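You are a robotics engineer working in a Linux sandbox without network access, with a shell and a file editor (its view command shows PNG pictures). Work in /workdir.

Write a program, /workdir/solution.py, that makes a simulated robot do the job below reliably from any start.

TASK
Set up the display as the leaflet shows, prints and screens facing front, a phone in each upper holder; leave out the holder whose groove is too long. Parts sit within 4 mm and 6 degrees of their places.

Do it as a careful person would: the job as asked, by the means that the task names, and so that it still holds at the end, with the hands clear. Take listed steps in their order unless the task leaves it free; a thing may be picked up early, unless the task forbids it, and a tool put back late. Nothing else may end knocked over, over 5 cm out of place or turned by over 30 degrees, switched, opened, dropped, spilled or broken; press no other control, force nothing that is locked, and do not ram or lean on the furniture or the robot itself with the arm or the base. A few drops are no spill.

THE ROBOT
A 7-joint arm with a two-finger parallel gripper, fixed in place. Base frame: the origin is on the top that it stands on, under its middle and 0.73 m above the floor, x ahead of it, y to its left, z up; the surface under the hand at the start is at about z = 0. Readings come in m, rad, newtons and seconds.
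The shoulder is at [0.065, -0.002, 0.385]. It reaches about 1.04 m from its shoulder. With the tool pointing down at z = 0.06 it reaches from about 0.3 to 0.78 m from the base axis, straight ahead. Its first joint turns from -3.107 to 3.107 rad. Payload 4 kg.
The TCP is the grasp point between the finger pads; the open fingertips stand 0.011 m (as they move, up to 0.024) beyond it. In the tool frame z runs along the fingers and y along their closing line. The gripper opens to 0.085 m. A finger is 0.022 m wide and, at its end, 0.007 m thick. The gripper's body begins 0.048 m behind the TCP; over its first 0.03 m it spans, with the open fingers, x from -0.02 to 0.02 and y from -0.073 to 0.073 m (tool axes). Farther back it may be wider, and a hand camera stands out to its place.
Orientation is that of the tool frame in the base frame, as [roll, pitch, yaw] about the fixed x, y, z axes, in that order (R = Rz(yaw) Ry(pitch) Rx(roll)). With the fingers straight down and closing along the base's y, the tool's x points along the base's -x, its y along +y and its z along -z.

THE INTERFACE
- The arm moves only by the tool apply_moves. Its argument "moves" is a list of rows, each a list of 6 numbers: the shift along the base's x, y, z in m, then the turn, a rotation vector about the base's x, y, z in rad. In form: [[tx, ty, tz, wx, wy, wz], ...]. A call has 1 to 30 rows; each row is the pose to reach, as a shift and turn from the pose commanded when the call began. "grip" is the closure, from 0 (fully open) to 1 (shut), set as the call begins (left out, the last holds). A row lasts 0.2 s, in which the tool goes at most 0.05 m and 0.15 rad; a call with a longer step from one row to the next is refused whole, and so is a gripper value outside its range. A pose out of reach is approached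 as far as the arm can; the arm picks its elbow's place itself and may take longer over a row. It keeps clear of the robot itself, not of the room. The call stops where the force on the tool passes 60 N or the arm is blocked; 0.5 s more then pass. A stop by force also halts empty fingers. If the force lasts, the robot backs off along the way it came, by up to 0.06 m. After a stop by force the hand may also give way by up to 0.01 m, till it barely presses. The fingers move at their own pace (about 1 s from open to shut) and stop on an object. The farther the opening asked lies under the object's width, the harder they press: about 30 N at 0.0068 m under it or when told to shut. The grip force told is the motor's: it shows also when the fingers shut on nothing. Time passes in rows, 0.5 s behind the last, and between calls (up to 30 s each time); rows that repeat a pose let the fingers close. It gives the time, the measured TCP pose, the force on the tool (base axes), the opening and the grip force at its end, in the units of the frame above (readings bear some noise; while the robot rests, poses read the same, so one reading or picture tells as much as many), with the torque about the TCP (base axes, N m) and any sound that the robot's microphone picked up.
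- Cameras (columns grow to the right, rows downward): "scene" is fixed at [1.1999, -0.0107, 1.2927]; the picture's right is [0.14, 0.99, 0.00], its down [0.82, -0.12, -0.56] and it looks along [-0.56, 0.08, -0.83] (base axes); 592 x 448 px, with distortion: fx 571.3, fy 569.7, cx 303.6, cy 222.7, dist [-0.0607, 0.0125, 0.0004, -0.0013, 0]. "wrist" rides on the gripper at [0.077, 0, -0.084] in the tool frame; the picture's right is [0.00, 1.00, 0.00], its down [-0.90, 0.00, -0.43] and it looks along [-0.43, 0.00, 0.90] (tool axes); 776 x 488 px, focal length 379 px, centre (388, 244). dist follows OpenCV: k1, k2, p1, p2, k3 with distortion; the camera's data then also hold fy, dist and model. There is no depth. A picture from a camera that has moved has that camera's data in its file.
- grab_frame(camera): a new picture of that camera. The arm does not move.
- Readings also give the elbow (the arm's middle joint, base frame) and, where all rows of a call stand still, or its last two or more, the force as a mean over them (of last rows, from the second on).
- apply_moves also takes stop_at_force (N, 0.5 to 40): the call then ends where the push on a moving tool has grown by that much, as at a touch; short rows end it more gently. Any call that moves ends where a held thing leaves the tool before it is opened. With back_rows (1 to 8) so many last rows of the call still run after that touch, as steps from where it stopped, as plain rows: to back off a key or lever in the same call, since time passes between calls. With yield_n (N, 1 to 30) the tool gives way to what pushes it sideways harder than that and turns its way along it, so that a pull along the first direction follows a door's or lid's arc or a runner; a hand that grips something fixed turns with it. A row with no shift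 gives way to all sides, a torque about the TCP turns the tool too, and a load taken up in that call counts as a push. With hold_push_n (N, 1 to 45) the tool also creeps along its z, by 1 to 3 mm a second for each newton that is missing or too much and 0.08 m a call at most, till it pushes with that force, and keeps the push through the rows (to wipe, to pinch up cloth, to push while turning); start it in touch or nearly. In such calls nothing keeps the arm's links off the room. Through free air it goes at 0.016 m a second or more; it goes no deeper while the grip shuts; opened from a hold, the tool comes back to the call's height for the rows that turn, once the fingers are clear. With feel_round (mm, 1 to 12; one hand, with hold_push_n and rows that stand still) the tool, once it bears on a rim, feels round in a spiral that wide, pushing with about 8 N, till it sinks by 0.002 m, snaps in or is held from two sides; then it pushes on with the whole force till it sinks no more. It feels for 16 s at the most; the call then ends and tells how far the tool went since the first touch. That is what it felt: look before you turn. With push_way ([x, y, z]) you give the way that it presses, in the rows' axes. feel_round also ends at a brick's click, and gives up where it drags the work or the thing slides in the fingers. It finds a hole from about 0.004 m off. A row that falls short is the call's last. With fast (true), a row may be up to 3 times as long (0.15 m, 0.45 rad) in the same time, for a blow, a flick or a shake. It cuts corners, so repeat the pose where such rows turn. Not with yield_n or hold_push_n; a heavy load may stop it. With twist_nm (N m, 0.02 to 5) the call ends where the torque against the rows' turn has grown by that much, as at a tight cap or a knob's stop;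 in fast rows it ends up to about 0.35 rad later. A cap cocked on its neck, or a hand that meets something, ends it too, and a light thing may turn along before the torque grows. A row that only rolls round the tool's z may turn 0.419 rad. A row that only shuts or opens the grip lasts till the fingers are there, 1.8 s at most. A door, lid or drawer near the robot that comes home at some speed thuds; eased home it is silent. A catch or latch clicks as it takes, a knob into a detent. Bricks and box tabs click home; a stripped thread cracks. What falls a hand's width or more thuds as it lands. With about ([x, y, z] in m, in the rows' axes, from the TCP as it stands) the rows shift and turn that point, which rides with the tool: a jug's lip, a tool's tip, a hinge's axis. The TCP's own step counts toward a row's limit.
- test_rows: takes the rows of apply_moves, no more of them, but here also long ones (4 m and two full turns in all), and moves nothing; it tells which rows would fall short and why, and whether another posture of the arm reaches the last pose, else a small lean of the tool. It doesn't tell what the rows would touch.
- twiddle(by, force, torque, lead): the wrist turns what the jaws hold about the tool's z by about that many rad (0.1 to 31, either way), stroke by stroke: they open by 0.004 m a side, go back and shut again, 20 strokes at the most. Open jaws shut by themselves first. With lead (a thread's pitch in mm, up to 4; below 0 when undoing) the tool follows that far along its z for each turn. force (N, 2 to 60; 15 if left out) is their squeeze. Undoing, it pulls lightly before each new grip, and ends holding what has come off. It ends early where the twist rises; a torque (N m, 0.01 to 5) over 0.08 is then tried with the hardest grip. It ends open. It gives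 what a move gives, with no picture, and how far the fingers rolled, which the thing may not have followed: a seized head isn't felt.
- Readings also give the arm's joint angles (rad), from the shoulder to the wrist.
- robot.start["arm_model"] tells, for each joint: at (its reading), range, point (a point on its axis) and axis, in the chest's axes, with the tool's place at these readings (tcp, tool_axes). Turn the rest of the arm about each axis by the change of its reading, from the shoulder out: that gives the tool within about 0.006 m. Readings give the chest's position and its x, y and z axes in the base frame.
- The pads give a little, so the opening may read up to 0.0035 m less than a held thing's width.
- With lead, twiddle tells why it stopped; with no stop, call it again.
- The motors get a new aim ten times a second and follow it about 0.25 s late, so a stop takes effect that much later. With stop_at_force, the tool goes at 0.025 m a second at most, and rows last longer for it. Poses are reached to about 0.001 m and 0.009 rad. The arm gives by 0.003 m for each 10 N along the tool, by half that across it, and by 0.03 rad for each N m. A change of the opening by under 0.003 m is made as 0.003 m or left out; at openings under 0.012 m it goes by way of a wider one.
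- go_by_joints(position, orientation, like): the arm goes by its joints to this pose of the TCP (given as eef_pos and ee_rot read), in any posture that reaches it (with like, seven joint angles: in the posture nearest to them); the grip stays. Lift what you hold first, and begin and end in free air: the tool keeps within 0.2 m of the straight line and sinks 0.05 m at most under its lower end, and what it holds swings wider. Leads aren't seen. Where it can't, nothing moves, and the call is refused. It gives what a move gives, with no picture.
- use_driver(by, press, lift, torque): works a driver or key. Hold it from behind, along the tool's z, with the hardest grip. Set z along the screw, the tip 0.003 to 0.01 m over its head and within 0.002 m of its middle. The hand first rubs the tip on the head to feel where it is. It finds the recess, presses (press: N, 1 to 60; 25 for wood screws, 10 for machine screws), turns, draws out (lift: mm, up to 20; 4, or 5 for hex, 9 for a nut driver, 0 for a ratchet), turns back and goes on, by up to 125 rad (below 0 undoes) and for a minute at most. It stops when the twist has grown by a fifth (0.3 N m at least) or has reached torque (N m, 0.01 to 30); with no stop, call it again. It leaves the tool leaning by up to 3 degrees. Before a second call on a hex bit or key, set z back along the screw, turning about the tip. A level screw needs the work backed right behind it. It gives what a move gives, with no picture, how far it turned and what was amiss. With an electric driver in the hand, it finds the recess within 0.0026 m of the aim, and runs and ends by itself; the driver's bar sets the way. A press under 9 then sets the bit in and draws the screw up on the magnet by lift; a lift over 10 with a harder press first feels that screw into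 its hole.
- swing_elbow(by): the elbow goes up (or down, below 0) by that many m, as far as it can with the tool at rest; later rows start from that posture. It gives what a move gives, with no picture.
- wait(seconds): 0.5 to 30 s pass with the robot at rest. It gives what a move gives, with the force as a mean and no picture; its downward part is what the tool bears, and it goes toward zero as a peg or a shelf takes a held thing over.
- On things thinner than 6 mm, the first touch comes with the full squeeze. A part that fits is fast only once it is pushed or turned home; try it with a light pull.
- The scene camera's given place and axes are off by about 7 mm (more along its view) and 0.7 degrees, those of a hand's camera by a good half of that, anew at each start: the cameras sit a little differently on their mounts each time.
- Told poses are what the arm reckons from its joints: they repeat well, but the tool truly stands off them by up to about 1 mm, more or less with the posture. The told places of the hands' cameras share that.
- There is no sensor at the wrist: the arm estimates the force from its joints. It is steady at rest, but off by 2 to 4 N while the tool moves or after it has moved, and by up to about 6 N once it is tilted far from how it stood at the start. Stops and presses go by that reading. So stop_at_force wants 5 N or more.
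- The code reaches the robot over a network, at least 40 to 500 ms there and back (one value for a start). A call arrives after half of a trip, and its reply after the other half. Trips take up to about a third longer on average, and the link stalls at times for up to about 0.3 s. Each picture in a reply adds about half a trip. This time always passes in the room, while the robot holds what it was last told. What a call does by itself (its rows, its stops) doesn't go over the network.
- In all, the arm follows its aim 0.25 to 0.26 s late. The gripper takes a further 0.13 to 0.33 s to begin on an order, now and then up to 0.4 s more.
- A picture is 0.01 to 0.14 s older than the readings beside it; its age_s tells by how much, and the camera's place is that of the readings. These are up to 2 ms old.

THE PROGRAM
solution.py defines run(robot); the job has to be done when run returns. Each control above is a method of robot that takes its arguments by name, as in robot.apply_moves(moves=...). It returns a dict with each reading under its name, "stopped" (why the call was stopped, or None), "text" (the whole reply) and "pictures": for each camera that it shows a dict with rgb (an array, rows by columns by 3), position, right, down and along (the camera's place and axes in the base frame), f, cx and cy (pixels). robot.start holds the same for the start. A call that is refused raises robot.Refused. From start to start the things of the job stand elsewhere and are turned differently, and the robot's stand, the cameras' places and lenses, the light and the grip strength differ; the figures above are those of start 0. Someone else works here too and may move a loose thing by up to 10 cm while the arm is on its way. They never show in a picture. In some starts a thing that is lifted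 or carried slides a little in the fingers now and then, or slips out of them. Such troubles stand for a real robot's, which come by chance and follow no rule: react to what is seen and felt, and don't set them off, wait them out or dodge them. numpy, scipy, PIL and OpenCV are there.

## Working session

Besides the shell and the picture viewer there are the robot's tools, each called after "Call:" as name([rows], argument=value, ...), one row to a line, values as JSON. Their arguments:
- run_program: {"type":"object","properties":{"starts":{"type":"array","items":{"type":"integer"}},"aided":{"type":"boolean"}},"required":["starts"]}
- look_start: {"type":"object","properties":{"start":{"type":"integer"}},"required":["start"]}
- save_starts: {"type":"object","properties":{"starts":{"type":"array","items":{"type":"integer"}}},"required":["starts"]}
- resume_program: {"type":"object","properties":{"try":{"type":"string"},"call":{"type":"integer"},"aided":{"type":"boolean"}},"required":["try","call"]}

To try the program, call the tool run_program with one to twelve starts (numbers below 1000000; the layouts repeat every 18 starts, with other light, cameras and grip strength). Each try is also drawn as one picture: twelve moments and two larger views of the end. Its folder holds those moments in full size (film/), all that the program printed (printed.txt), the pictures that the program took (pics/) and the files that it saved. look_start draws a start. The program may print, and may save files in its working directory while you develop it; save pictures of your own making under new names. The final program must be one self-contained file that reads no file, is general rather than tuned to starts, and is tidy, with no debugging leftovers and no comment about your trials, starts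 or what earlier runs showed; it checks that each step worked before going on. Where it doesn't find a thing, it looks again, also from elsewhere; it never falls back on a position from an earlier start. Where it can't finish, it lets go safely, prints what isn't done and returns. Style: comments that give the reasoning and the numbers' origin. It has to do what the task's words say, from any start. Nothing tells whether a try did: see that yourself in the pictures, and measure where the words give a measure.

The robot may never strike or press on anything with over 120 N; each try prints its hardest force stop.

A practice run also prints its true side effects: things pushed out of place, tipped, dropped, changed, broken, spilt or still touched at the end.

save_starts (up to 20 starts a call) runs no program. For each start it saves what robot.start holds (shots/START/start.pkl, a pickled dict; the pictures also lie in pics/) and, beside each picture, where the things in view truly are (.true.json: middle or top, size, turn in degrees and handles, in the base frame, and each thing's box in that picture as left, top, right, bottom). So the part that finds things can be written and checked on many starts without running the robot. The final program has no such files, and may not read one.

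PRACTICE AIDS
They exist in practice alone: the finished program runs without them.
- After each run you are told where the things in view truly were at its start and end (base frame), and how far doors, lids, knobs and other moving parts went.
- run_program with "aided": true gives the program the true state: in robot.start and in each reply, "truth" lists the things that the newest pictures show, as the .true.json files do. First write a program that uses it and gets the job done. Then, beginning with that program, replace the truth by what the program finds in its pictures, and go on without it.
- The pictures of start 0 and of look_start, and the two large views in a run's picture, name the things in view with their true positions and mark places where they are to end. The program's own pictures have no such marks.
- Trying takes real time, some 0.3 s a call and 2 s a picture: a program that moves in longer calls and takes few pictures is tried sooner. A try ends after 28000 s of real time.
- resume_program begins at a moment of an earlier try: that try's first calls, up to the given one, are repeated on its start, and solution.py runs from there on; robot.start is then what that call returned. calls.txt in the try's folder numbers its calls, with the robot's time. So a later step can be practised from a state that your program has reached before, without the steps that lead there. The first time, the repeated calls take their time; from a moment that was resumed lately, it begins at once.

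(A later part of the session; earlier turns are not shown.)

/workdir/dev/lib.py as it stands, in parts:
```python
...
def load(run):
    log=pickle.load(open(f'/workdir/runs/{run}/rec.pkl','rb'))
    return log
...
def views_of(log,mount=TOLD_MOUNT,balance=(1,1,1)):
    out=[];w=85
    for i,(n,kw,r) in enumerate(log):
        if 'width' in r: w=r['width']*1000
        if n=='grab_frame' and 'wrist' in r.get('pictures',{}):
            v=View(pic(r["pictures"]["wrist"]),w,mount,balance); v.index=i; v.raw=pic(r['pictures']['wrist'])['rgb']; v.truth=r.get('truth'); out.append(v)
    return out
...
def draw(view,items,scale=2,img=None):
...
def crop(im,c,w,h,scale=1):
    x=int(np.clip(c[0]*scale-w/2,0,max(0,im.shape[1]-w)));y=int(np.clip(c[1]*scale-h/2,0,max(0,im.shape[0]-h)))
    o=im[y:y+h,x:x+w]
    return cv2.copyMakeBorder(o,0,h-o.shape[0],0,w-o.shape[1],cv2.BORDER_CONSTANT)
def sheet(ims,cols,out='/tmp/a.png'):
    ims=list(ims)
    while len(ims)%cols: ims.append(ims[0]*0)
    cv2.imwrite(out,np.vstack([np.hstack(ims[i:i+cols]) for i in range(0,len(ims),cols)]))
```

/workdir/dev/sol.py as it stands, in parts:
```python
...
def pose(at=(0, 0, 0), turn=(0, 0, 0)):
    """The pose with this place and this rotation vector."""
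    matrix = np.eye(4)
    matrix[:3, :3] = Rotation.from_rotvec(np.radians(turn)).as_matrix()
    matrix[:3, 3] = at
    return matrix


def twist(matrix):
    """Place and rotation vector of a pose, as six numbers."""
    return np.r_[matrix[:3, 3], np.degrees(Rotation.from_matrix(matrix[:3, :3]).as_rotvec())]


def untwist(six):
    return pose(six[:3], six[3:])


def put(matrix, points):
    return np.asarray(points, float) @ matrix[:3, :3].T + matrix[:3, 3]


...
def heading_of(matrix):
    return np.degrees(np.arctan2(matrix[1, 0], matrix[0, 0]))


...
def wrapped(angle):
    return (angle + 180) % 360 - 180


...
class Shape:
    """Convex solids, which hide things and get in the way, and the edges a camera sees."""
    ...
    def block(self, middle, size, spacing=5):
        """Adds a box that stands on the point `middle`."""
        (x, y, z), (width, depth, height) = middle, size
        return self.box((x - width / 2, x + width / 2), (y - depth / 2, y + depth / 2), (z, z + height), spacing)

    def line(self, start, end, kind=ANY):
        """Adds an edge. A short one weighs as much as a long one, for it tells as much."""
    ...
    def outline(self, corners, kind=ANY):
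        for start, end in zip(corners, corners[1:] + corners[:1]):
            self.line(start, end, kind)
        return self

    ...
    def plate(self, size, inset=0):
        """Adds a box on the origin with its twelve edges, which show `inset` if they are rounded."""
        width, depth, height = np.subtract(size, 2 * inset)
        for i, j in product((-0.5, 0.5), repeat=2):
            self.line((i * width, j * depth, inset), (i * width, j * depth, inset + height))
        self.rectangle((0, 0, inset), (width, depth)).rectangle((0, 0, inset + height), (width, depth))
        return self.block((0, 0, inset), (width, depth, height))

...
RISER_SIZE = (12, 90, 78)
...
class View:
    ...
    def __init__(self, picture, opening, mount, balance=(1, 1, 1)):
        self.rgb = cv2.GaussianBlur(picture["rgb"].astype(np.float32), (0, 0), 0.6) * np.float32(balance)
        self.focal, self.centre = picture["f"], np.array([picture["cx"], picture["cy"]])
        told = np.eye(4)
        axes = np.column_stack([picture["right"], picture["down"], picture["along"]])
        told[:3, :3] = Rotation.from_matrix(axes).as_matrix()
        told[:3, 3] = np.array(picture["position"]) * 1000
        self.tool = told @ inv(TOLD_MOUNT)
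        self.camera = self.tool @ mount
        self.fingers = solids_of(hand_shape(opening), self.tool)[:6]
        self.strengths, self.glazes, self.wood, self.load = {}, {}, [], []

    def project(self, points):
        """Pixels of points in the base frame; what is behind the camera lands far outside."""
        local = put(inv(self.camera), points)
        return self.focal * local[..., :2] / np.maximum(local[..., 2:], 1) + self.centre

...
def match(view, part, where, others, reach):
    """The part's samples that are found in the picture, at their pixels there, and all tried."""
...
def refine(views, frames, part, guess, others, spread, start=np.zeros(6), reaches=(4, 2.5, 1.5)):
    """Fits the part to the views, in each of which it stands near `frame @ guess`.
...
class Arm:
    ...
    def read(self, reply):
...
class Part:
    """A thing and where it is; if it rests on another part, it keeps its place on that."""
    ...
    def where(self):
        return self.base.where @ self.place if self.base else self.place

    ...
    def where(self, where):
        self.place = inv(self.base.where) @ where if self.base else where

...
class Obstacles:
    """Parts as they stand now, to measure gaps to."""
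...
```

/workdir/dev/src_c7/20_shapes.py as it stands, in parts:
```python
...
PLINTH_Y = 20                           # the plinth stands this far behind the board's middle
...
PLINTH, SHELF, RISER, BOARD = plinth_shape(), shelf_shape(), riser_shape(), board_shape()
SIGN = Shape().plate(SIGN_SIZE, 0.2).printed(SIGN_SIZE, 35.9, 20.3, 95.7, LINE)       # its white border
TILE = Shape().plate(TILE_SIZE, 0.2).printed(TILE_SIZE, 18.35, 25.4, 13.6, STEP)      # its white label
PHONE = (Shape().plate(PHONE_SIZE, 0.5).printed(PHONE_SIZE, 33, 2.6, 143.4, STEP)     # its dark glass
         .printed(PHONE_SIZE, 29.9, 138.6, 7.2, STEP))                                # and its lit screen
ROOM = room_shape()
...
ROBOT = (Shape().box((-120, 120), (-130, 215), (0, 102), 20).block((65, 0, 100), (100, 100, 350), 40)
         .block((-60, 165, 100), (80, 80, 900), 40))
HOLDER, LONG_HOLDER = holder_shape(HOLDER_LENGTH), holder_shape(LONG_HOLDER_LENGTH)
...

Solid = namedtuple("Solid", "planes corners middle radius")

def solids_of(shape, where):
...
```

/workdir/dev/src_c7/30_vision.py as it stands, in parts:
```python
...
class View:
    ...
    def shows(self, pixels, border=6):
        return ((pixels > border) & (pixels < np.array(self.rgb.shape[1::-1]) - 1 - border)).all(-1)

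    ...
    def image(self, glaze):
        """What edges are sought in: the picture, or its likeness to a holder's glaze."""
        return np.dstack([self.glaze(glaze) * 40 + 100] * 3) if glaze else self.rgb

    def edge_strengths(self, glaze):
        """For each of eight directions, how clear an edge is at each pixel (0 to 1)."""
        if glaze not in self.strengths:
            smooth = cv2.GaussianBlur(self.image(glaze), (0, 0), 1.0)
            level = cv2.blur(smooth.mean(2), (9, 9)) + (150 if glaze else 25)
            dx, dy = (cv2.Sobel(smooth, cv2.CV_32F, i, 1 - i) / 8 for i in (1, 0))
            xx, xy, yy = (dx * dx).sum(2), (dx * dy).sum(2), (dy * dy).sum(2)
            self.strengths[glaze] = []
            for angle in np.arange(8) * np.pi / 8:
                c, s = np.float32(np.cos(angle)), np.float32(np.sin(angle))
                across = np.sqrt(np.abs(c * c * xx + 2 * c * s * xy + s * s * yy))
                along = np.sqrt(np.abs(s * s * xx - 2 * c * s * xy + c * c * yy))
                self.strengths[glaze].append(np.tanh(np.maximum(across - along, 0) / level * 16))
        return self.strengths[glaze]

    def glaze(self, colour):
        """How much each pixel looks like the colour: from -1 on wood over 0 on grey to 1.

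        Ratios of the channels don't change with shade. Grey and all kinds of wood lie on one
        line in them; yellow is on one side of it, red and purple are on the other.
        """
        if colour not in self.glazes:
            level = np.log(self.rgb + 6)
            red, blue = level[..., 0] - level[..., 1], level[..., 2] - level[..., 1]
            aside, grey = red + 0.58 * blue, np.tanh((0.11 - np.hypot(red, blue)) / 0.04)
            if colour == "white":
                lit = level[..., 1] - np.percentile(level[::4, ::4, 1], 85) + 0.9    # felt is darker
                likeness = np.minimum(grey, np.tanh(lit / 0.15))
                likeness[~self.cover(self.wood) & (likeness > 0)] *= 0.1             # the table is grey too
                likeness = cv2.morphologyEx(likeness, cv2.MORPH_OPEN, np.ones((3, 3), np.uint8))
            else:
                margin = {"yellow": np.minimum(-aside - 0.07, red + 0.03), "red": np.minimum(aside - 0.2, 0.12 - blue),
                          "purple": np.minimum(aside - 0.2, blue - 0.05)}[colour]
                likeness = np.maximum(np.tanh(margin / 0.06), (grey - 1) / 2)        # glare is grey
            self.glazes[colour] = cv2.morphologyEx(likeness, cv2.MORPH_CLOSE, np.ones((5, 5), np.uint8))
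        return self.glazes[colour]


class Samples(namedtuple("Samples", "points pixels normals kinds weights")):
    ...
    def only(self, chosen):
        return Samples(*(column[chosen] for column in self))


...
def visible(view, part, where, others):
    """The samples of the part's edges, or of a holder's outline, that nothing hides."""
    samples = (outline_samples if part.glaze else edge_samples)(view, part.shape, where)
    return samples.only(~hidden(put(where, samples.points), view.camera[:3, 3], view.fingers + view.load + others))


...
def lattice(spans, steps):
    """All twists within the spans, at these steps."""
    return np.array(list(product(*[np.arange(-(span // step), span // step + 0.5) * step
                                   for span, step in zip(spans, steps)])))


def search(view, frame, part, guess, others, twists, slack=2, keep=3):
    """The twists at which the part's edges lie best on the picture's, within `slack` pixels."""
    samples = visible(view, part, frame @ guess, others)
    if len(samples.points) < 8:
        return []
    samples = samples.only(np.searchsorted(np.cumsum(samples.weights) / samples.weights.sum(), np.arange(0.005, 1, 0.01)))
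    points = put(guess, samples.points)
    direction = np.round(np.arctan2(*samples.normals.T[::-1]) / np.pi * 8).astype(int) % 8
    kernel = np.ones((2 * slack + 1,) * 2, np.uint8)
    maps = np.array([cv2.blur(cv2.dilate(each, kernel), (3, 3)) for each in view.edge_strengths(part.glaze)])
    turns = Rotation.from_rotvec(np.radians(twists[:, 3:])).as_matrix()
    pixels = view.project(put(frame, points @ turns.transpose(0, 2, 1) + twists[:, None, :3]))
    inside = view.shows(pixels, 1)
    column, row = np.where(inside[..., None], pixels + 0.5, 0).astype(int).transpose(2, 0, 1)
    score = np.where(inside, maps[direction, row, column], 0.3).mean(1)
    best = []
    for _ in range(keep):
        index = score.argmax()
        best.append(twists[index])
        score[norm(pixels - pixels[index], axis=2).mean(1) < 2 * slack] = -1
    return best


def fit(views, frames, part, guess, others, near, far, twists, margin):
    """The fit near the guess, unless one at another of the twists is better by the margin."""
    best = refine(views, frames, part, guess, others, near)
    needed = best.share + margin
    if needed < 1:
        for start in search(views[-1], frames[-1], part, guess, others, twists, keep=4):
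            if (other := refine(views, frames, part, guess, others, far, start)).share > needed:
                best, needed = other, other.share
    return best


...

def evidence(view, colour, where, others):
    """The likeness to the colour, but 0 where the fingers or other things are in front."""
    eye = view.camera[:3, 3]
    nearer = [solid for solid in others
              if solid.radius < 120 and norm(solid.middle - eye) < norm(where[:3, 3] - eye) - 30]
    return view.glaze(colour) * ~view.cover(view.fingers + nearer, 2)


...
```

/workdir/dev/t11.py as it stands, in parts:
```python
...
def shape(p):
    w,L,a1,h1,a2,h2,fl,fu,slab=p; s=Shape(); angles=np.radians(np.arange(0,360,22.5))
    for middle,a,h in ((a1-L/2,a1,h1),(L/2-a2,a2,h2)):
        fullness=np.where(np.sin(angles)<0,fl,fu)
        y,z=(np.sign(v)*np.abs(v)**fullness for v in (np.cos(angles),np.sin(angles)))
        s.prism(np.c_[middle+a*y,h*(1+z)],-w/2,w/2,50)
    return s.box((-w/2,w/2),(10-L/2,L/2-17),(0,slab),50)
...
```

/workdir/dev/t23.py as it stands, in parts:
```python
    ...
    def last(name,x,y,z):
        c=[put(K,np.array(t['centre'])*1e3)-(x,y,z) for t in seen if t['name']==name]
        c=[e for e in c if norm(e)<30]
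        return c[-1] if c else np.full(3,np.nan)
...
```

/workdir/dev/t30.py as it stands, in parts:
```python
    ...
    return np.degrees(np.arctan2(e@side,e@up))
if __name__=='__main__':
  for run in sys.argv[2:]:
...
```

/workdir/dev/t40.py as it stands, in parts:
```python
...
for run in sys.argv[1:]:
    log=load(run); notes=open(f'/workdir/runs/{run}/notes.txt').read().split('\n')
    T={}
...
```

Call:
run_program(starts=[0,2,5,8,13], aided=true)

```text
start 0: the program ran to its end; ended at 476 s after 239 calls; force stops 0; side effects: fair phone plum is still touched; picture: runs/042_start0/film.png
truly, at the start (base frame, m): display riser middle [0.454, -0.013, 0.057], turned 135.0 degrees; display riser middle [0.413, 0.028, 0.057], turned 135.0 degrees; display shelf middle [0.605, -0.022, 0.029], turned -135.0 degrees; green sign middle [0.502, 0.074, 0.062], turned 135.0 degrees; dummy phone middle [0.093, 0.327, 0.085], turned 135.0 degrees; yellow phone holder middle [0.194, 0.385, 0.033], turned 45.0 degrees; yellow name tile middle [0.626, 0.141, 0.027], turned 135.0 degrees; dummy phone middle [0.012, 0.408, 0.085], turned 135.0 degrees; purple phone holder middle [0.208, 0.527, 0.033], turned 45.0 degrees; purple name tile middle [0.573, 0.194, 0.027], turned 135.0 degrees; white phone holder middle [0.272, 0.463, 0.033], turned 45.0 degrees; white name tile middle [0.583, 0.099, 0.027], turned 135.0 degrees; red phone holder middle [0.067, 0.513, 0.032], turned 45.0 degrees; red name tile middle [0.53, 0.152, 0.027], turned 135.0 degrees; long yellow phone holder middle [0.142, 0.588, 0.033], turned 45.0 degrees; display plinth middle [0.33, 0.224, 0.021], turned 135.0 degrees
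truly, at the end (base frame, m): display riser middle [0.382, 0.084, 0.061], turned 135.0 degrees; display riser middle [0.19, 0.275, 0.061], turned 135.0 degrees; display shelf middle [0.286, 0.18, 0.112], turned 135.0 degrees; green sign middle [0.471, 0.105, 0.092], turned 135.0 degrees; dummy phone middle [0.14, 0.046, 0.005], turned -168.0 degrees; yellow phone holder middle [0.338, 0.11, 0.125], turned 44.0 degrees; yellow name tile middle [0.424, 0.206, 0.044], turned -45.0 degrees; dummy phone middle [0.126, 0.193, 0.127], turned 126.0 degrees; purple phone holder middle [0.204, 0.216, 0.142], turned 43.0 degrees; purple name tile middle [0.54, 0.223, 0.02], turned 137.0 degrees; white phone holder middle [0.272, 0.463, 0.033], turned 45.0 degrees; white name tile middle [0.577, 0.116, 0.034], turned 135.0 degrees; red phone holder middle [0.067, 0.513, 0.032], turned 45.0 degrees; red name tile middle [0.532, 0.151, 0.027], turned 135.0 degrees; display plinth middle [0.33, 0.224, 0.021], turned 135.0 degrees; display ware board middle [0.344, 0.238, 0.021], turned 135.0 degrees

start 2: the program ran to its end; ended at 2000 s after 938 calls; force stops 0; side effects: none; picture: runs/042_start2/film.png
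truly, at the start (base frame, m): display riser middle [0.489, -0.048, 0.057], turned 135.0 degrees; display riser middle [0.448, -0.007, 0.057], turned 135.0 degrees; display shelf middle [0.64, -0.057, 0.029], turned -135.0 degrees; green sign middle [0.537, 0.038, 0.062], turned 135.0 degrees; dummy phone middle [0.129, 0.291, 0.085], turned 135.0 degrees; yellow phone holder middle [0.232, 0.345, 0.033], turned -125.0 degrees; yellow name tile middle [0.661, 0.105, 0.027], turned 135.0 degrees; dummy phone middle [0.047, 0.373, 0.085], turned 135.0 degrees; purple phone holder middle [0.244, 0.492, 0.033], turned 45.0 degrees; purple name tile middle [0.608, 0.158, 0.027], turned 135.0 degrees; white phone holder middle [0.308, 0.428, 0.033], turned 45.0 degrees; white name tile middle [0.619, 0.063, 0.027], turned 135.0 degrees; red phone holder middle [0.098, 0.465, 0.032], turned -20.0 degrees; red name tile middle [0.566, 0.116, 0.027], turned 135.0 degrees; display plinth middle [0.366, 0.189, 0.021], turned 135.0 degrees; display ware board middle [0.38, 0.203, 0.021], turned 135.0 degrees
truly, at the end (base frame, m): display riser middle [0.226, 0.243, 0.061], turned 135.0 degrees; display shelf middle [0.322, 0.149, 0.112], turned 135.0 degrees; green sign middle [0.302, 0.014, 0.019], turned 162.0 degrees; dummy phone middle [0.199, 0.0, 0.005], turned 165.0 degrees; yellow phone holder middle [0.373, 0.08, 0.125], turned 45.0 degrees; yellow name tile middle [0.527, 0.088, 0.027], turned -44.0 degrees; dummy phone middle [0.044, 0.37, 0.085], turned 135.0 degrees; purple phone holder middle [0.252, 0.2, 0.125], turned 45.0 degrees; purple name tile middle [0.351, 0.241, 0.033], turned 151.0 degrees; white phone holder middle [0.308, 0.428, 0.033],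 turned 45.0 degrees; white name tile middle [0.543, 0.225, 0.015], turned 114.0 degrees; red phone holder middle [0.098, 0.465, 0.032], turned -20.0 degrees; red name tile middle [0.489, 0.208, 0.033], turned 124.0 degrees; long yellow phone holder middle [0.178, 0.553, 0.033], turned 45.0 degrees; display plinth middle [0.367, 0.193, 0.021], turned 135.0 degrees; display ware board middle [0.38, 0.204, 0.021], turned 135.0 degrees
yellow holder: it missed its place
yellow holder: it has turned or slid too far in the fingers
yellow holder: it missed its place
yellow holder: it missed its place
yellow holder: it missed its place
yellow holder: it has turned or slid too far in the fingers
yellow holder: it has turned or slid too far in the fingers

start 5: the program ran to its end; ended at 1719 s after 1274 calls; force stops 0; side effects: fair honey is still touched; picture: runs/042_start5/film.png
truly, at the start (base frame, m): display riser middle [0.212, -0.28, 0.057], turned 90.0 degrees; display riser middle [0.212, -0.222, 0.057], turned 90.0 degrees; display shelf middle [0.312, -0.393, 0.029], turned 180.0 degrees; green sign middle [0.307, -0.253, 0.062], turned 90.0 degrees; dummy phone middle [0.197, 0.215, 0.085], turned 90.0 degrees; yellow phone holder middle [0.31, 0.185, 0.033], turned 0.0 degrees; yellow name tile middle [0.442, -0.293, 0.027], turned 90.0 degrees; dummy phone middle [0.197, 0.33, 0.085], turned 90.0 degrees; purple phone holder middle [0.42, 0.275, 0.033], turned 0.0 degrees; purple name tile middle [0.442, -0.218, 0.027], turned 90.0 degrees; white phone holder middle [0.42, 0.185, 0.033], turned 0.0 degrees; white name tile middle [0.382, -0.293, 0.027], turned 90.0 degrees; red phone holder middle [0.304, 0.376, 0.032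], turned -92.0 degrees; red name tile middle [0.382, -0.218, 0.027], turned 90.0 degrees; long yellow phone holder middle [0.417, 0.365, 0.033], turned 0.0 degrees; display plinth middle [0.292, -0.025, 0.021], turned 90.0 degrees
truly, at the end (base frame, m): display riser middle [0.227, -0.159, 0.061], turned 90.0 degrees; display riser middle [0.228, 0.111, 0.062], turned 90.0 degrees; display shelf middle [0.228, -0.024, 0.112], turned 90.0 degrees; green sign middle [0.226, -0.11, 0.11], turned 89.0 degrees; dummy phone middle [0.197, 0.215, 0.085], turned 90.0 degrees; yellow phone holder middle [0.214, -0.11, 0.134], turned -1.0 degrees; yellow name tile middle [0.442, -0.293, 0.027], turned 90.0 degrees; dummy phone middle [0.197, 0.33, 0.085], turned 90.0 degrees; purple phone holder middle [0.42, 0.275, 0.033], turned 0.0 degrees; purple name tile middle [0.442, -0.218, 0.027], turned 90.0 degrees; white phone holder middle [0.42, 0.185, 0.033], turned 0.0 degrees; white name tile middle [0.382, -0.293, 0.027], turned 90.0 degrees; red phone holder middle [0.304, 0.376, 0.032], turned -92.0 degrees; red name tile middle [0.382, -0.218, 0.027], turned 90.0 degrees; display plinth middle [0.292, -0.025, 0.021], turned 90.0 degrees; display ware board middle [0.312, -0.025, 0.021], turned 90.0 degrees
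yellow holder: it missed its place
yellow holder: it missed its place
yellow holder: it missed its place
yellow holder: it missed its place
yellow holder: it missed its place
yellow holder: it missed its place
yellow holder: it missed its place
yellow holder: it missed its place
yellow holder: it missed its place
yellow holder: it missed its place
yellow holder: it missed its place
yellow holder: it missed its place
Traceback (most recent call last):
  File "solution.py", line 1743, in run
    try: _run(rec)
         ~~~~^^^^^
  File "solution.py", line 1773, in _run
    for s in S[4:6]: job.do(s)
                     ~~~~~~^^^
  File "solution.py", line 1658, in do
    raise GiveUp(f"the {part.name} does not get to its place")
<run_path>.GiveUp: the yellow holder does not get to its place

start 8: the program ran to its end; ended at 362 s after 165 calls; force stops 0; side effects: none; picture: runs/042_start8/film.png
truly, at the start (base frame, m): display riser middle [0.454, -0.013, 0.057], turned 135.0 degrees; display riser middle [0.413, 0.028, 0.057], turned 135.0 degrees; display shelf middle [0.628, -0.044, 0.029], turned 43.0 degrees; green sign middle [0.502, 0.074, 0.062], turned 135.0 degrees; dummy phone middle [0.093, 0.327, 0.085], turned 135.0 degrees; yellow phone holder middle [0.194, 0.385, 0.033], turned 45.0 degrees; yellow name tile middle [0.626, 0.141, 0.027], turned 135.0 degrees; dummy phone middle [0.012, 0.408, 0.085], turned 135.0 degrees; purple phone holder middle [0.208, 0.527, 0.033], turned 45.0 degrees; purple name tile middle [0.573, 0.194, 0.027], turned 135.0 degrees; white phone holder middle [0.272, 0.463, 0.033], turned 45.0 degrees; white name tile middle [0.583, 0.099, 0.027], turned 135.0 degrees; red phone holder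 middle [0.067, 0.513, 0.032], turned 45.0 degrees; red name tile middle [0.53, 0.152, 0.027], turned 135.0 degrees; display plinth middle [0.33, 0.224, 0.021], turned 135.0 degrees; display ware board middle [0.344, 0.238, 0.021], turned 135.0 degrees
truly, at the end (base frame, m): display riser middle [0.381, 0.084, 0.062], turned 135.0 degrees; display riser middle [0.191, 0.275, 0.062], turned 135.0 degrees; display shelf middle [0.286, 0.181, 0.112], turned 135.0 degrees; green sign middle [0.334, 0.13, 0.124], turned 133.0 degrees; dummy phone middle [0.093, 0.327, 0.085], turned 135.0 degrees; yellow phone holder middle [0.195, 0.386, 0.033], turned 44.0 degrees; yellow name tile middle [0.626, 0.141, 0.027], turned 135.0 degrees; dummy phone middle [0.012, 0.408, 0.085], turned 135.0 degrees; purple phone holder middle [0.208, 0.527, 0.033], turned 45.0 degrees; purple name tile middle [0.573, 0.194, 0.027], turned 135.0 degrees; white phone holder middle [0.272, 0.463, 0.033], turned 45.0 degrees; white name tile middle [0.583, 0.099, 0.027], turned 135.0 degrees; red phone holder middle [0.067, 0.513, 0.032], turned 45.0 degrees; red name tile middle [0.53, 0.152, 0.027], turned 135.0 degrees; display plinth middle [0.33, 0.225, 0.021], turned 135.0 degrees
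yellow holder: the shelf is not where it was
yellow holder: the hand was held up on its way
Traceback (most recent call last):
  File "solution.py", line 1743, in run
    try: _run(rec)
         ~~~~^^^^^
  File "solution.py", line 1773, in _run
    for s in S[4:6]: job.do(s)
                     ~~~~~~^^^
  File "solution.py", line 1642, in do
    self.refind(each)
    ~~~~~~~~~~~^^^^^^
  File "solution.py", line 1256, in refind
    raise GiveUp(f"the {part.name} is not to be found")
<run_path>.GiveUp: the shelf is not to be found

start 13: the program ran to its end; ended at 314 s after 154 calls; force stops 0; side effects: none; picture: runs/042_start13/film.png
truly, at the start (base frame, m): display riser middle [0.454, -0.013, 0.057], turned 135.0 degrees; display riser middle [0.413, 0.028, 0.057], turned 135.0 degrees; display shelf middle [0.605, -0.022, 0.029], turned -135.0 degrees; green sign middle [0.502, 0.074, 0.062], turned 135.0 degrees; dummy phone middle [0.093, 0.327, 0.085], turned 135.0 degrees; yellow phone holder middle [0.194, 0.385, 0.033], turned 45.0 degrees; yellow name tile middle [0.626, 0.141, 0.027], turned 135.0 degrees; dummy phone middle [0.012, 0.408, 0.085], turned 135.0 degrees; purple phone holder middle [0.208, 0.527, 0.033], turned 45.0 degrees; purple name tile middle [0.573, 0.194, 0.027], turned 135.0 degrees; white phone holder middle [0.272, 0.463, 0.033], turned 45.0 degrees; white name tile middle [0.583, 0.099, 0.027], turned 135.0 degrees; red phone holder middle [0.07, 0.508, 0.032], turned 173.0 degrees; red name tile middle [0.53, 0.152, 0.027], turned 135.0 degrees; display plinth middle [0.33, 0.224, 0.021], turned 135.0 degrees; display ware board middle [0.344, 0.238, 0.021], turned 135.0 degrees
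truly, at the end (base frame, m): display riser middle [0.382, 0.085, 0.062], turned 135.0 degrees; display riser middle [0.191, 0.275, 0.062], turned 135.0 degrees; display shelf middle [0.286, 0.18, 0.112], turned 135.0 degrees; green sign middle [0.322, 0.13, 0.126], turned 135.0 degrees; dummy phone middle [0.093, 0.327, 0.085], turned 135.0 degrees; yellow phone holder middle [0.195, 0.387, 0.033], turned 45.0 degrees; yellow name tile middle [0.626, 0.141, 0.027], turned 135.0 degrees; dummy phone middle [0.012, 0.408, 0.085], turned 135.0 degrees; purple phone holder middle [0.208, 0.527, 0.033], turned 45.0 degrees; purple name tile middle [0.573, 0.194, 0.027], turned 135.0 degrees; white phone holder middle [0.272, 0.463, 0.033], turned 45.0 degrees; white name tile middle [0.583, 0.099, 0.027], turned 135.0 degrees; red phone holder middle [0.07, 0.508, 0.032], turned 173.0 degrees; red name tile middle [0.53, 0.152, 0.027], turned 135.0 degrees; display plinth middle [0.331, 0.225, 0.021], turned 135.0 degrees
yellow holder: the shelf is not where it was
Traceback (most recent call last):
  File "solution.py", line 1743, in run
    try: _run(rec)
         ~~~~^^^^^
  File "solution.py", line 1773, in _run
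    for s in S[4:6]: job.do(s)
                     ~~~~~~^^^
  File "solution.py", line 1642, in do
    self.refind(each)
    ~~~~~~~~~~~^^^^^^
  File "solution.py", line 1256, in refind
    raise GiveUp(f"the {part.name} is not to be found")
<run_path>.GiveUp: the shelf is not to be found
```

```bash
cd /workdir/dev; cat > drops.py <<'E'
from lib import *
import re,ast
NAME={'riser':'display riser','sign':'green sign','phone':'dummy phone'}
def drops(run):
    log=load(run); L=open(f'/workdir/runs/{run}/notes.txt').read().split('\n')
    st=[l for l in L if ' STATE ' in l][0].replace('np.float64','').replace('np.float32','')
    mount,bal,board,plinth=[np.array(eval(x)) for x in re.findall(r'\[.*?\]',st)]
    V=views_of(log,untwist(mount),bal); out=[]
    for l in L:
        m=re.match(r'(\d+) DROP (.*?) \[(.*?)\] \[(.*?)\]',l)
        if not m: continue
        i=int(m[1]); vs=[v for v in V if v.index>i][:3]; w=untwist(np.array(m[3].split(),float))
        tn=NAME.get(m[2],m[2]); c=[t for v in vs for t in v.truth if t['name']==tn]
        prev=[t for n,k,r in log[:i-6] for t in r.get('truth') or [] if t['name']==tn]
        if tn in('display riser','dummy phone'):
            c2=[t for t in c if not any(norm(np.subtract(t['centre'],p['centre']))<.0015 for p in prev)]; c=c2 or c
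        t=min(c,key=lambda t:norm(np.array(t['centre'][:2])*1e3-w[:2,3])) if c else None
        out.append(dict(run=run,i=i,name=m[2],views=vs,at=w,truth=t,board=untwist(board),plinth=untwist(plinth),mount=untwist(mount)))
    return out
if __name__=='__main__':
    ims=[]
    for run in sys.argv[1:]:
        for d in drops(run):
            t=d['truth']; B=inv(d['board'])
            print(run,d['i'],d['name'],twist(B@d['at']).round(),'->',t and (put(B,np.array(t['centre'])*1e3).round(),round(wrapped(t['yaw']-heading_of(d['board']))),t['tilt']))
            if t:
                p=np.array(t['centre'])*1e3; v=min(d['views'],key=lambda v:norm(v.project(p)-(388,200)))
                im=crop(v.raw[:,:,::-1].copy(),v.project(p),240,200); cv2.putText(im,f"{run[2:]} {d['i']}",(2,12),0,.45,(0,255,255),1); ims.append(im)
    sheet(ims,6)
E
python3 drops.py 041_start{0,2,4,6,7,12} 042_start{0,2,5,8,13}
```

```text
041_start0 35 riser [-47.  46.  58.  -1.   0.  -0.] -> (array([-36.,  43.,  24.]), -71, 90)
041_start0 53 riser [-164.   83.   55.   -0.    0.   -0.] -> (array([-262.,   89.,   18.]), 127, 90)
041_start2 35 riser [121.  76.  58.  -0.   0.  -0.] -> (array([124.,  48.,  24.]), -133, 90)
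041_start2 53 riser [-150.   84.   56.    0.    0.    0.] -> (array([-141.,   87.,   24.]), -48, 90)
041_start4 35 riser [-97.  41.  58.  -2.   0.  -0.] -> (array([-83.,  44.,  24.]), -56, 90)
041_start4 53 riser [-150.   83.   58.   -0.    0.    0.] -> (array([-238.,  100.,   18.]), 87, 90)
041_start6 36 riser [-29.  46.  58.  -0.   0.   0.] -> (array([-34.,  47.,  24.]), -72, 90)
041_start6 53 riser [-194.   86.   54.    0.    0.    0.] -> (array([-188.,   96.,   20.]), 0, 86)
041_start7 34 riser [-166.   82.   58.    0.    0.    1.] -> (array([-198.,   99.,   45.]), 0, 0)
041_start7 51 riser [-194.   86.   55.   -0.    0.   -0.] -> (array([-232.,   96.,   45.]), -1, 0)
041_start12 43 riser [  4.  26. 133.  -0.   1.   0.] -> (array([-39.,  -2.,  63.]), 1, 0)
042_start0 94 sign [-145.   13.  157.   -0.    0.    0.] -> (array([-184.,    4.,   80.]), 0, 0)
042_start0 152 yellow name tile [-117.   -3.  160.   -0.    0.    0.] -> (array([-79., -34.,  32.]), -180, 175)
042_start0 169 purple name tile [-81. -97. 161.  -0.   0.   0.] -> (array([-149., -128.,    8.]), 2, 90)
042_start0 186 white name tile [-198.  -86.   58.   -0.    0.    0.] -> (array([-251.,  -78.,   22.]), 0, 0)
042_start0 213 phone [-51.  72. 162. -10.  -2.  -0.] -> (array([  8., 280.,  -7.]), 57, 90)
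042_start0 231 phone [ 85.  90. 161. -11.  -0.   1.] -> (array([122., 186., 115.]), -9, 108)
042_start2 94 sign [-11.  75. 157.  -0.   0.  -1.] -> (array([-51.,  50., 145.]), 0, 0)
042_start2 840 yellow name tile [-106.    6.  161.   -0.    0.    0.] -> (array([-186.,  -24.,   15.]), -179, 180)
042_start2 857 purple name tile [ 52.  -8. 160.   0.   0.   0.] -> (array([47., -8., 21.]), 16, 90)
042_start2 875 white name tile [-60. -87.  59.  -0.   0.   0.] -> (array([-100., -132.,    3.]), -21, 90)
042_start2 892 red name tile [-46. -96.  55.  -0.   0.   0.] -> (array([-74., -82.,  21.]), -11, 90)
042_start2 911 phone [-82.  85. 162. -11.  -0.   1.] -> (array([-16., 270.,  -7.]), 30, 90)
042_start2 929 phone [311.  95. 160.  -2.  -1.   0.] -> (array([355., 118.,  73.]), 0, 4)
042_start5 97 sign [-32.  55. 157.  -1.   0.   0.] -> (array([-56.,  33., 145.]), 0, 0)
042_start8 95 sign [-10.  73. 157.  -0.   0.   0.] -> (array([-30.,  49., 145.]), 0, 0)
042_start13 95 sign [-11.  74. 157.  -0.   0.   0.] -> (array([-37.,  93., 120.]), 1, 90)
```

View /tmp/a.png

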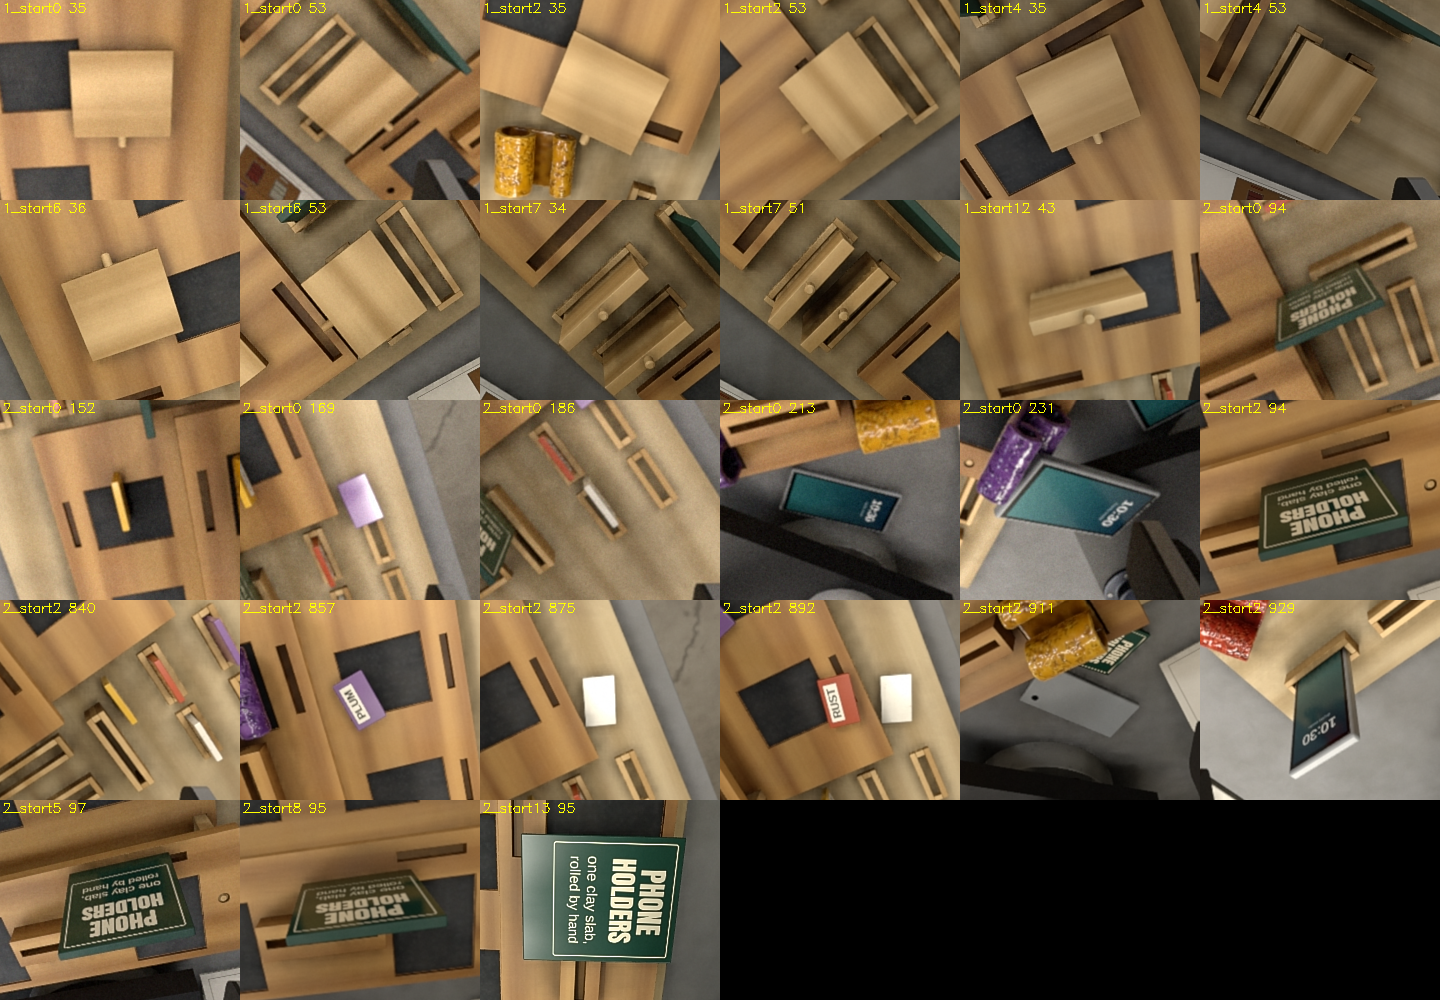

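```bash
cd /workdir/dev; python3 - <<'E'
import re
p='src/30_vision.py'; s=open(p).read()
old=s[s.index('def search(view'):s.index('def fit(views')]
new='''def edge_scores(view, frame, part, guess, others, twists, slack=2):
    """How well the part's edges lie on the picture's at each twist, within `slack` pixels, and
    the pixels at which they then lie."""
    samples = visible(view, part, frame @ guess, others)
    if len(samples.points) < 8:
        return np.zeros(len(twists)), None
    samples = samples.only(np.searchsorted(np.cumsum(samples.weights) / samples.weights.sum(), np.arange(0.005, 1, 0.01)))
    points = put(guess, samples.points)
    direction = np.round(np.arctan2(*samples.normals.T[::-1]) / np.pi * 8).astype(int) % 8
    turns = Rotation.from_rotvec(np.radians(twists[:, 3:])).as_matrix()
    pixels = view.project(put(frame, points @ turns.transpose(0, 2, 1) + twists[:, None, :3]))
    inside = view.shows(pixels, 1)
    column, row = np.where(inside[..., None], pixels + 0.5, 0).astype(int).transpose(2, 0, 1)
    return np.where(inside, view.edge_strengths(part.glaze, slack)[direction, row, column], 0.3).mean(1), pixels


def search(view, frame, part, guess, others, twists, slack=2, keep=3):
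    """The twists with the best scores that are not each other's neighbours."""
    score, pixels = edge_scores(view, frame, part, guess, others, twists, slack)
    best = []
    while pixels is not None and len(best) < keep:
        index = score.argmax()
        best.append(twists[index])
        score[norm(pixels - pixels[index], axis=2).mean(1) < 2 * slack] = -1
    return best


'''
s=s.replace(old,new)
old=s[s.index('    def edge_strengths'):s.index('    def glaze(self')]
new='''    def edge_strengths(self, glaze, slack):
        """For each of eight directions, how clear an edge is within `slack` of each pixel (0 to 1)."""
        if (glaze, slack) not in self.strengths:
            smooth = cv2.GaussianBlur(self.image(glaze), (0, 0), 1.0)
            level = cv2.blur(smooth.mean(2), (9, 9)) + (150 if glaze else 25)
            dx, dy = (cv2.Sobel(smooth, cv2.CV_32F, i, 1 - i) / 8 for i in (1, 0))
            xx, xy, yy = (dx * dx).sum(2), (dx * dy).sum(2), (dy * dy).sum(2)
            maps, kernel = [], np.ones((2 * slack + 1,) * 2, np.uint8)
            for angle in np.arange(8) * np.pi / 8:
                c, s = np.float32(np.cos(angle)), np.float32(np.sin(angle))
                across = np.sqrt(np.abs(c * c * xx + 2 * c * s * xy + s * s * yy))
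                along = np.sqrt(np.abs(s * s * xx - 2 * c * s * xy + c * c * yy))
                maps.append(cv2.blur(cv2.dilate(np.tanh(np.maximum(across - along, 0) / level * 16), kernel), (3, 3)))
            self.strengths[glaze, slack] = np.array(maps)
        return self.strengths[glaze, slack]

'''
s=s.replace(old,new)
new='''def skyline(solids, middle, reach, scale):
    """A map of the solids' tops round the point; its rows run along x."""
    heights = np.zeros((2 * (reach // scale) + 1,) * 2, np.float32)
    for corners in sorted((solid.corners for solid in solids), key=lambda corners: corners[:, 2].max()):
        cells = (corners[:, 1::-1] - middle[1::-1]) / scale + reach // scale
        cv2.fillConvexPoly(heights, cv2.convexHull(np.round(cells).astype(np.int32)), corners[:, 2].max())
    return heights


def spot_plate(views, part, middle, others, count=25):
    """Likely poses of a plate that rests on any of its faces, on the highest thing under it."""
    reach, scale = 96, 3
    heights, shifts = skyline(others, middle, reach, scale), lattice((reach, reach, 0, 0, 0, 0), (scale,) * 6)
    frame, found = pose((*middle[:2], np.median(heights))), []
    for turn, heading in product(((0, 0, 0), (90, 0, 0), (0, 90, 0)), range(0, 180, 6)):
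        guess = pose(turn=(0, 0, heading)) @ resting(part.shape, pose(turn=turn))
        footprint = skyline(solids_of(part.shape, guess @ np.diag((0.9, 0.9, 0.9, 1)))[:1], np.zeros(3), reach, scale) > 0
        shifts[:, 2] = cv2.dilate(heights, np.uint8(footprint)).ravel() - frame[2, 3]
        score = sum(edge_scores(view, frame, part, guess, [], shifts)[0] for view in views)
        for _ in range(2):
            index = score.argmax()
            found.append((score[index], frame @ untwist(shifts[index]) @ guess))
            score[norm(shifts - shifts[index], axis=1) < 20] = 0
    return [where for _, where in sorted(found, key=lambda entry: -entry[0])[:count]]


'''
s=s.replace('def evidence(view',new+'def evidence(view')
open(p,'w').write(s)
p='src/20_shapes.py'; s=open(p).read()
new='''def resting(shape, turned):
    """A plate turned this way, with the middle of what is then its underside on the origin."""
    corners = put(turned, shape.corners[0])
    return pose((*-corners.mean(0)[:2], -corners[:, 2].min())) @ turned


def attitude(shape, where):
    """A part's pose in the upright frame that lies in the middle of the face on which it rests."""
    axis = np.abs(where[2, :3]).argmax()
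    up = np.eye(3)[axis] * np.sign(where[2, axis])
    if up[2] > 0:
        return np.eye(4)
    return resting(shape, pose(turn=(180, 0, 0) if up[2] else np.cross(up, (0, 0, 90))))


'''
s=s.replace('Solid = namedtuple',new+'Solid = namedtuple')
open(p,'w').write(s)
E
python3 build.py hook.py
cat > t41.py <<'E'
from drops import *
SH={'riser':RISER,'sign':SIGN,'phone':PHONE}
TS={'display riser':RISER,'green sign':SIGN,'dummy phone':PHONE,'display shelf':SHELF}
def scene(d):
    B=d['board']; parts=[Part('robot',ROBOT,np.eye(4)),Part('p',PLINTH,d['plinth']),Part('b',BOARD,B),Part('r',ROOM,B@pose((0,PLINTH_Y,0)))]
    log=load(d['run']); last={}
    for n,k,r in log[:d['i']+8]:
        c={}
        for t in r.get('truth') or []: c.setdefault(t['name'],[]).append(t)
        for n_,ts in c.items():
            if n_ in('display riser','dummy phone') and len(ts)<2 and n_ in last: continue
            last[n_]=ts
    for n_,ts in last.items():
        for t in ts:
            if t['tilt']>10 or t is d['truth'] or norm(np.subtract(t['centre'],d['truth']['centre']))<.003: continue
            sh=TS.get(n_) or (TILE if 'tile' in n_ else HOLDER if 'holder' in n_ else None)
            if sh: parts.append(Part(n_,sh,pose((*np.array(t['centre'][:2])*1e3,t['foot_top_z'][0]*1e3),(0,0,t['yaw']+(90 if sh is HOLDER else 0)))))
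    return parts
RUNS=[f'041_start{s}' for s in(0,2,4,6,7,12)]+[f'042_start{s}' for s in (0,2,5,8,13)]
if __name__=='__main__':
  D=[]
  for run in RUNS:
    for d in drops(run):
        d['parts']=scene(d); part=Part(d['name'],SH.get(d['name'],TILE),d['at']); others=Obstacles(d['parts']).solids
        mid=put(d['at'],part.shape.skin.mean(0)); tc=np.array(d['truth']['centre'])*1e3
        if np.abs(tc-mid)[:2].max()>90: mid=tc+(30,-30,0)
        t=time.time(); c=spot_plate(d['views'],part,mid,others)
        e=[norm(put(w,part.shape.corners[0].mean(0))-tc) for w in c]
        print(run,d['i'],d['name'],round(time.time()-t,1),np.round(e[:12]).astype(int),flush=True)
        D.append((run,d['i'],c))
  pickle.dump(D,open('cands.pkl','wb'))
E
timeout 570 python3 t41.py
```

```text
041_start0 35 riser 10.4 [  6   4   4 111 111 111 114  87 129 118 121   3]
041_start0 53 riser 10.3 [ 3  5 11  3 69 65 37 74 74  8 71 70]
041_start2 35 riser 10.4 [ 6  6  6  8 11  6 81 48  5 65  4 84]
041_start2 53 riser 10.5 [  4   6   8  83  83  63  63  68 105 105   9  66]
041_start4 35 riser 10.0 [  5   5  26   8  26  15 113  75  76  76  53 113]
041_start4 53 riser 9.4 [  5 162 159   8   8   9 159  60 138  11  57  60]
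041_start6 36 riser 9.3 [  6   6   7 103   7 110 107 110 110  89   7  91]
041_start6 53 riser 9.7 [  6   6  36  38  15  61  61   8  15 100  65   6]
041_start7 34 riser 9.7 [ 6  6  8 13 43 13  8 45 46 11 40 13]
041_start7 51 riser 9.4 [ 6  6  8  9  8 10 10 10 20  8 15 84]
041_start12 43 riser 8.9 [  6   6   6  37   8  37   6 107  40  10 105  69]
042_start0 94 sign 9.4 [  3   3 122 122   4  16  18   3  72  72  16  70]
042_start0 152 yellow name tile 9.0 [  1   1   1   4   1   4  12  11 144  10  13 118]
042_start0 169 purple name tile 9.3 [122 122 121   3   3   3 121 118 121 124 120 120]
042_start0 186 white name tile 9.1 [  2   2   2 125 112   2 112 109 124 124 121 125]
042_start0 213 phone 1.4 [107 119  96  94 131 128 106 292 306 124 306 136]
042_start0 231 phone 9.8 [136  21  19 130  20  23  17 136 110  88 111 145]
042_start2 94 sign 10.2 [  1   1  13   6  13   6  85   2  80  15 167  21]
042_start2 840 yellow name tile 9.9 [ 1  2  2  2  5 43 43 92 92 45 47 47]
042_start2 857 purple name tile 10.0 [  1   1   1   1 133 132 133 132 141 133 131 142]
042_start2 875 white name tile 10.1 [  0   0   3   0 100  64  93  93  64   3 103  22]
042_start2 892 red name tile 9.8 [58 58 58  4  1 21 21 21 22  1 58  1]
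042_start2 911 phone 3.1 [ 52   9  78  12  16  35   7  90  80 187 174 296]
042_start2 929 phone 10.4 [ 59  30  30  30  60  37 107  64 147  32  37 113]
042_start5 97 sign 9.3 [ 2  1  1 89 65 14  7 16 16 16 14  2]
042_start8 95 sign 9.3 [ 1  2 14 13  6 14  2 18 13 16  1 16]
042_start13 95 sign 9.8 [  3   3  13  89 100 100   4  90  16  28  28  52]
```

```bash
cd /workdir/dev; cat > t42.py <<'E'
from t41 import *
C={(r,i):c for r,i,c in pickle.load(open('cands.pkl','rb'))}
PEGGED=Shape().plate(RISER_SIZE,0.1).block((0,0,78),(8,8,11)).outline([(0,-4,78),(0,-4,89),(0,4,89),(0,4,78)])
PEGGED=Shape().plate(RISER_SIZE,0.1).line((0,-4,78),(0,-4,89)).line((0,4,78),(0,4,89)).line((0,-4,89),(0,4,89))
ims=[]
for run in RUNS:
    for d in drops(run):
        parts=scene(d); shape=SH.get(d['name'],TILE); shape=PEGGED if shape is RISER else shape
        part=Part(d['name'],shape,d['at']); others=Obstacles(parts).solids; V=d['views']
        tc=np.array(d['truth']['centre'])*1e3; mid=pose(shape.corners[0].mean(0)); res=[]; t=time.time()
        for k,g in enumerate(C[run,d['i']]):
            if any(p.shape is SH.get(d['name'],TILE) and norm(put(p.where,mid[:3,3])-put(g,mid[:3,3]))<15 for p in parts): continue
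            row=[]
            for turn in ((0,0,0),(180,0,0),(0,180,0),(0,0,180)):
                w=g@mid@pose(turn=turn)@inv(mid); a=attitude(shape,w)
                off,share,count=refine(V,[w@inv(a)]*3,part,a,others,(4,4,4,5,5,5),reaches=(6,4,2.5,1.5))
                row.append((share*(count>100),count,w@inv(a)@untwist(off)@a))
            res.append((max(r[0] for r in row),k,row))
        res.sort(key=lambda r:-r[0])
        if not res: continue
        err=lambda w:norm(put(w,(0,0,shape.edges[:,2].max()/2))-tc)
        row=res[0][2]; wrong=[r[0] for r in res if min(err(x[2]) for x in r[2])>10]
        print(run[2:],d['i'],d['name'][:6],f'{time.time()-t:.0f}s',res[0][1],[f'{s:.2f}/{c}/{err(w):.0f}' for s,c,w in row],'wrong',np.round(wrong[:2],2),'tilt',d['truth']['tilt'],flush=True)
        w=max(row,key=lambda r:(r[0]-.6)*r[1])[2]
        v=min(V,key=lambda v:norm(v.project(tc)-(388,200))); ims.append(crop(draw(v,[(shape,w,(0,255,0))],2),v.project(tc),260,240,2))
sheet(ims,6)
E
timeout 570 python3 t42.py
```

```text
1_start0 35 riser 7s 0 ['0.94/349/1', '0.62/389/11', '0.62/389/11', '0.94/349/1'] wrong [0.56 0.54] tilt 90
1_start0 53 riser 7s 3 ['0.69/433/11', '0.94/437/1', '0.94/437/1', '0.69/433/11'] wrong [0.65 0.61] tilt 90
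1_start2 35 riser 7s 1 ['0.91/399/2', '0.60/401/11', '0.60/401/11', '0.91/399/2'] wrong [0.51 0.5 ] tilt 90
1_start2 53 riser 7s 2 ['0.76/470/2', '0.48/378/10', '0.48/378/10', '0.76/470/2'] wrong [0.66 0.62] tilt 90
1_start4 35 riser 7s 14 ['0.96/415/1', '0.65/391/10', '0.65/391/10', '0.96/415/1'] wrong [0.63 0.63] tilt 90
1_start4 53 riser 7s 1 ['0.92/428/166', '0.73/387/155', '0.73/387/155', '0.92/428/166'] wrong [0.92 0.92] tilt 90
1_start6 36 riser 7s 4 ['0.88/384/1', '0.68/367/11', '0.68/367/11', '0.88/384/1'] wrong [0.58 0.54] tilt 90
1_start6 53 riser 7s 11 ['0.81/364/1', '0.63/482/11', '0.63/482/11', '0.81/364/1'] wrong [0.7  0.69] tilt 86
1_start7 34 riser 6s 1 ['0.85/304/2', '0.98/266/12', '0.98/266/12', '0.85/304/2'] wrong [0.63 0.6 ] tilt 0
1_start7 51 riser 6s 1 ['0.87/356/0', '0.95/324/11', '0.95/324/11', '0.87/356/0'] wrong [0.65 0.65] tilt 0
1_start12 43 riser 6s 2 ['0.79/433/1', '0.93/400/12', '0.93/400/12', '0.79/433/1'] wrong [0.65 0.64] tilt 0
2_start0 94 sign 8s 1 ['0.87/453/1', '0.83/421/2', '0.79/467/1', '0.85/354/2'] wrong [0.61 0.58] tilt 0
2_start0 152 yellow 4s 0 ['0.78/220/3', '0.80/131/4', '0.83/136/1', '0.74/175/4'] wrong [0.67 0.62] tilt 175
2_start0 169 purple 5s 3 ['0.99/188/3', '0.53/315/3', '0.99/189/3', '0.56/326/3'] wrong [0.9 0.9] tilt 90
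2_start0 186 white  1s 13 ['0.98/176/113', '0.51/321/113', '0.98/176/113', '0.51/324/113'] wrong [0.98 0.93] tilt 0
2_start0 213 phone 7s 7 ['0.60/136/292', '0.40/210/289', '0.60/136/293', '0.39/207/291'] wrong [0.6  0.51] tilt 90
2_start0 231 phone 12s 19 ['0.34/406/101', '0.53/451/102', '0.37/406/101', '0.52/451/101'] wrong [0.53 0.52] tilt 108
2_start2 94 sign 9s 0 ['0.95/562/1', '0.87/563/1', '0.81/430/1', '0.90/465/1'] wrong [0.55 0.54] tilt 0
2_start2 840 yellow 5s 2 ['0.56/172/3', '0.70/143/3', '0.99/124/3', '0.54/141/5'] wrong [0.63 0.63] tilt 180
2_start2 857 purple 5s 0 ['0.96/191/1', '0.90/309/2', '0.96/191/1', '0.63/225/2'] wrong [0.71 0.68] tilt 90
2_start2 875 white  4s 0 ['1.00/183/2', '0.52/310/2', '1.00/183/2', '0.49/302/2'] wrong [0.76 0.72] tilt 90
2_start2 892 red na 4s 0 ['1.00/216/58', '0.59/344/58', '1.00/218/58', '0.54/334/58'] wrong [1. 1.] tilt 90
2_start2 911 phone 8s 21 ['0.38/236/15', '0.57/154/10', '0.38/236/15', '0.61/136/9'] wrong [0.57 0.39] tilt 90
2_start2 929 phone 12s 14 ['0.49/266/62', '0.21/263/62', '0.49/266/62', '0.35/291/61'] wrong [0.49 0.47] tilt 4
2_start5 97 sign 9s 1 ['0.95/458/1', '0.49/362/3', '0.87/426/1', '0.43/317/4'] wrong [0.62 0.61] tilt 0
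2_start8 95 sign 9s 0 ['0.95/553/0', '0.86/428/1', '0.80/441/1', '0.80/252/1'] wrong [0.63 0.63] tilt 0
2_start13 95 sign 8s 1 ['0.67/324/7', '0.98/722/1', '0.67/324/7', '0.70/667/4'] wrong [0.72 0.68] tilt 90
```

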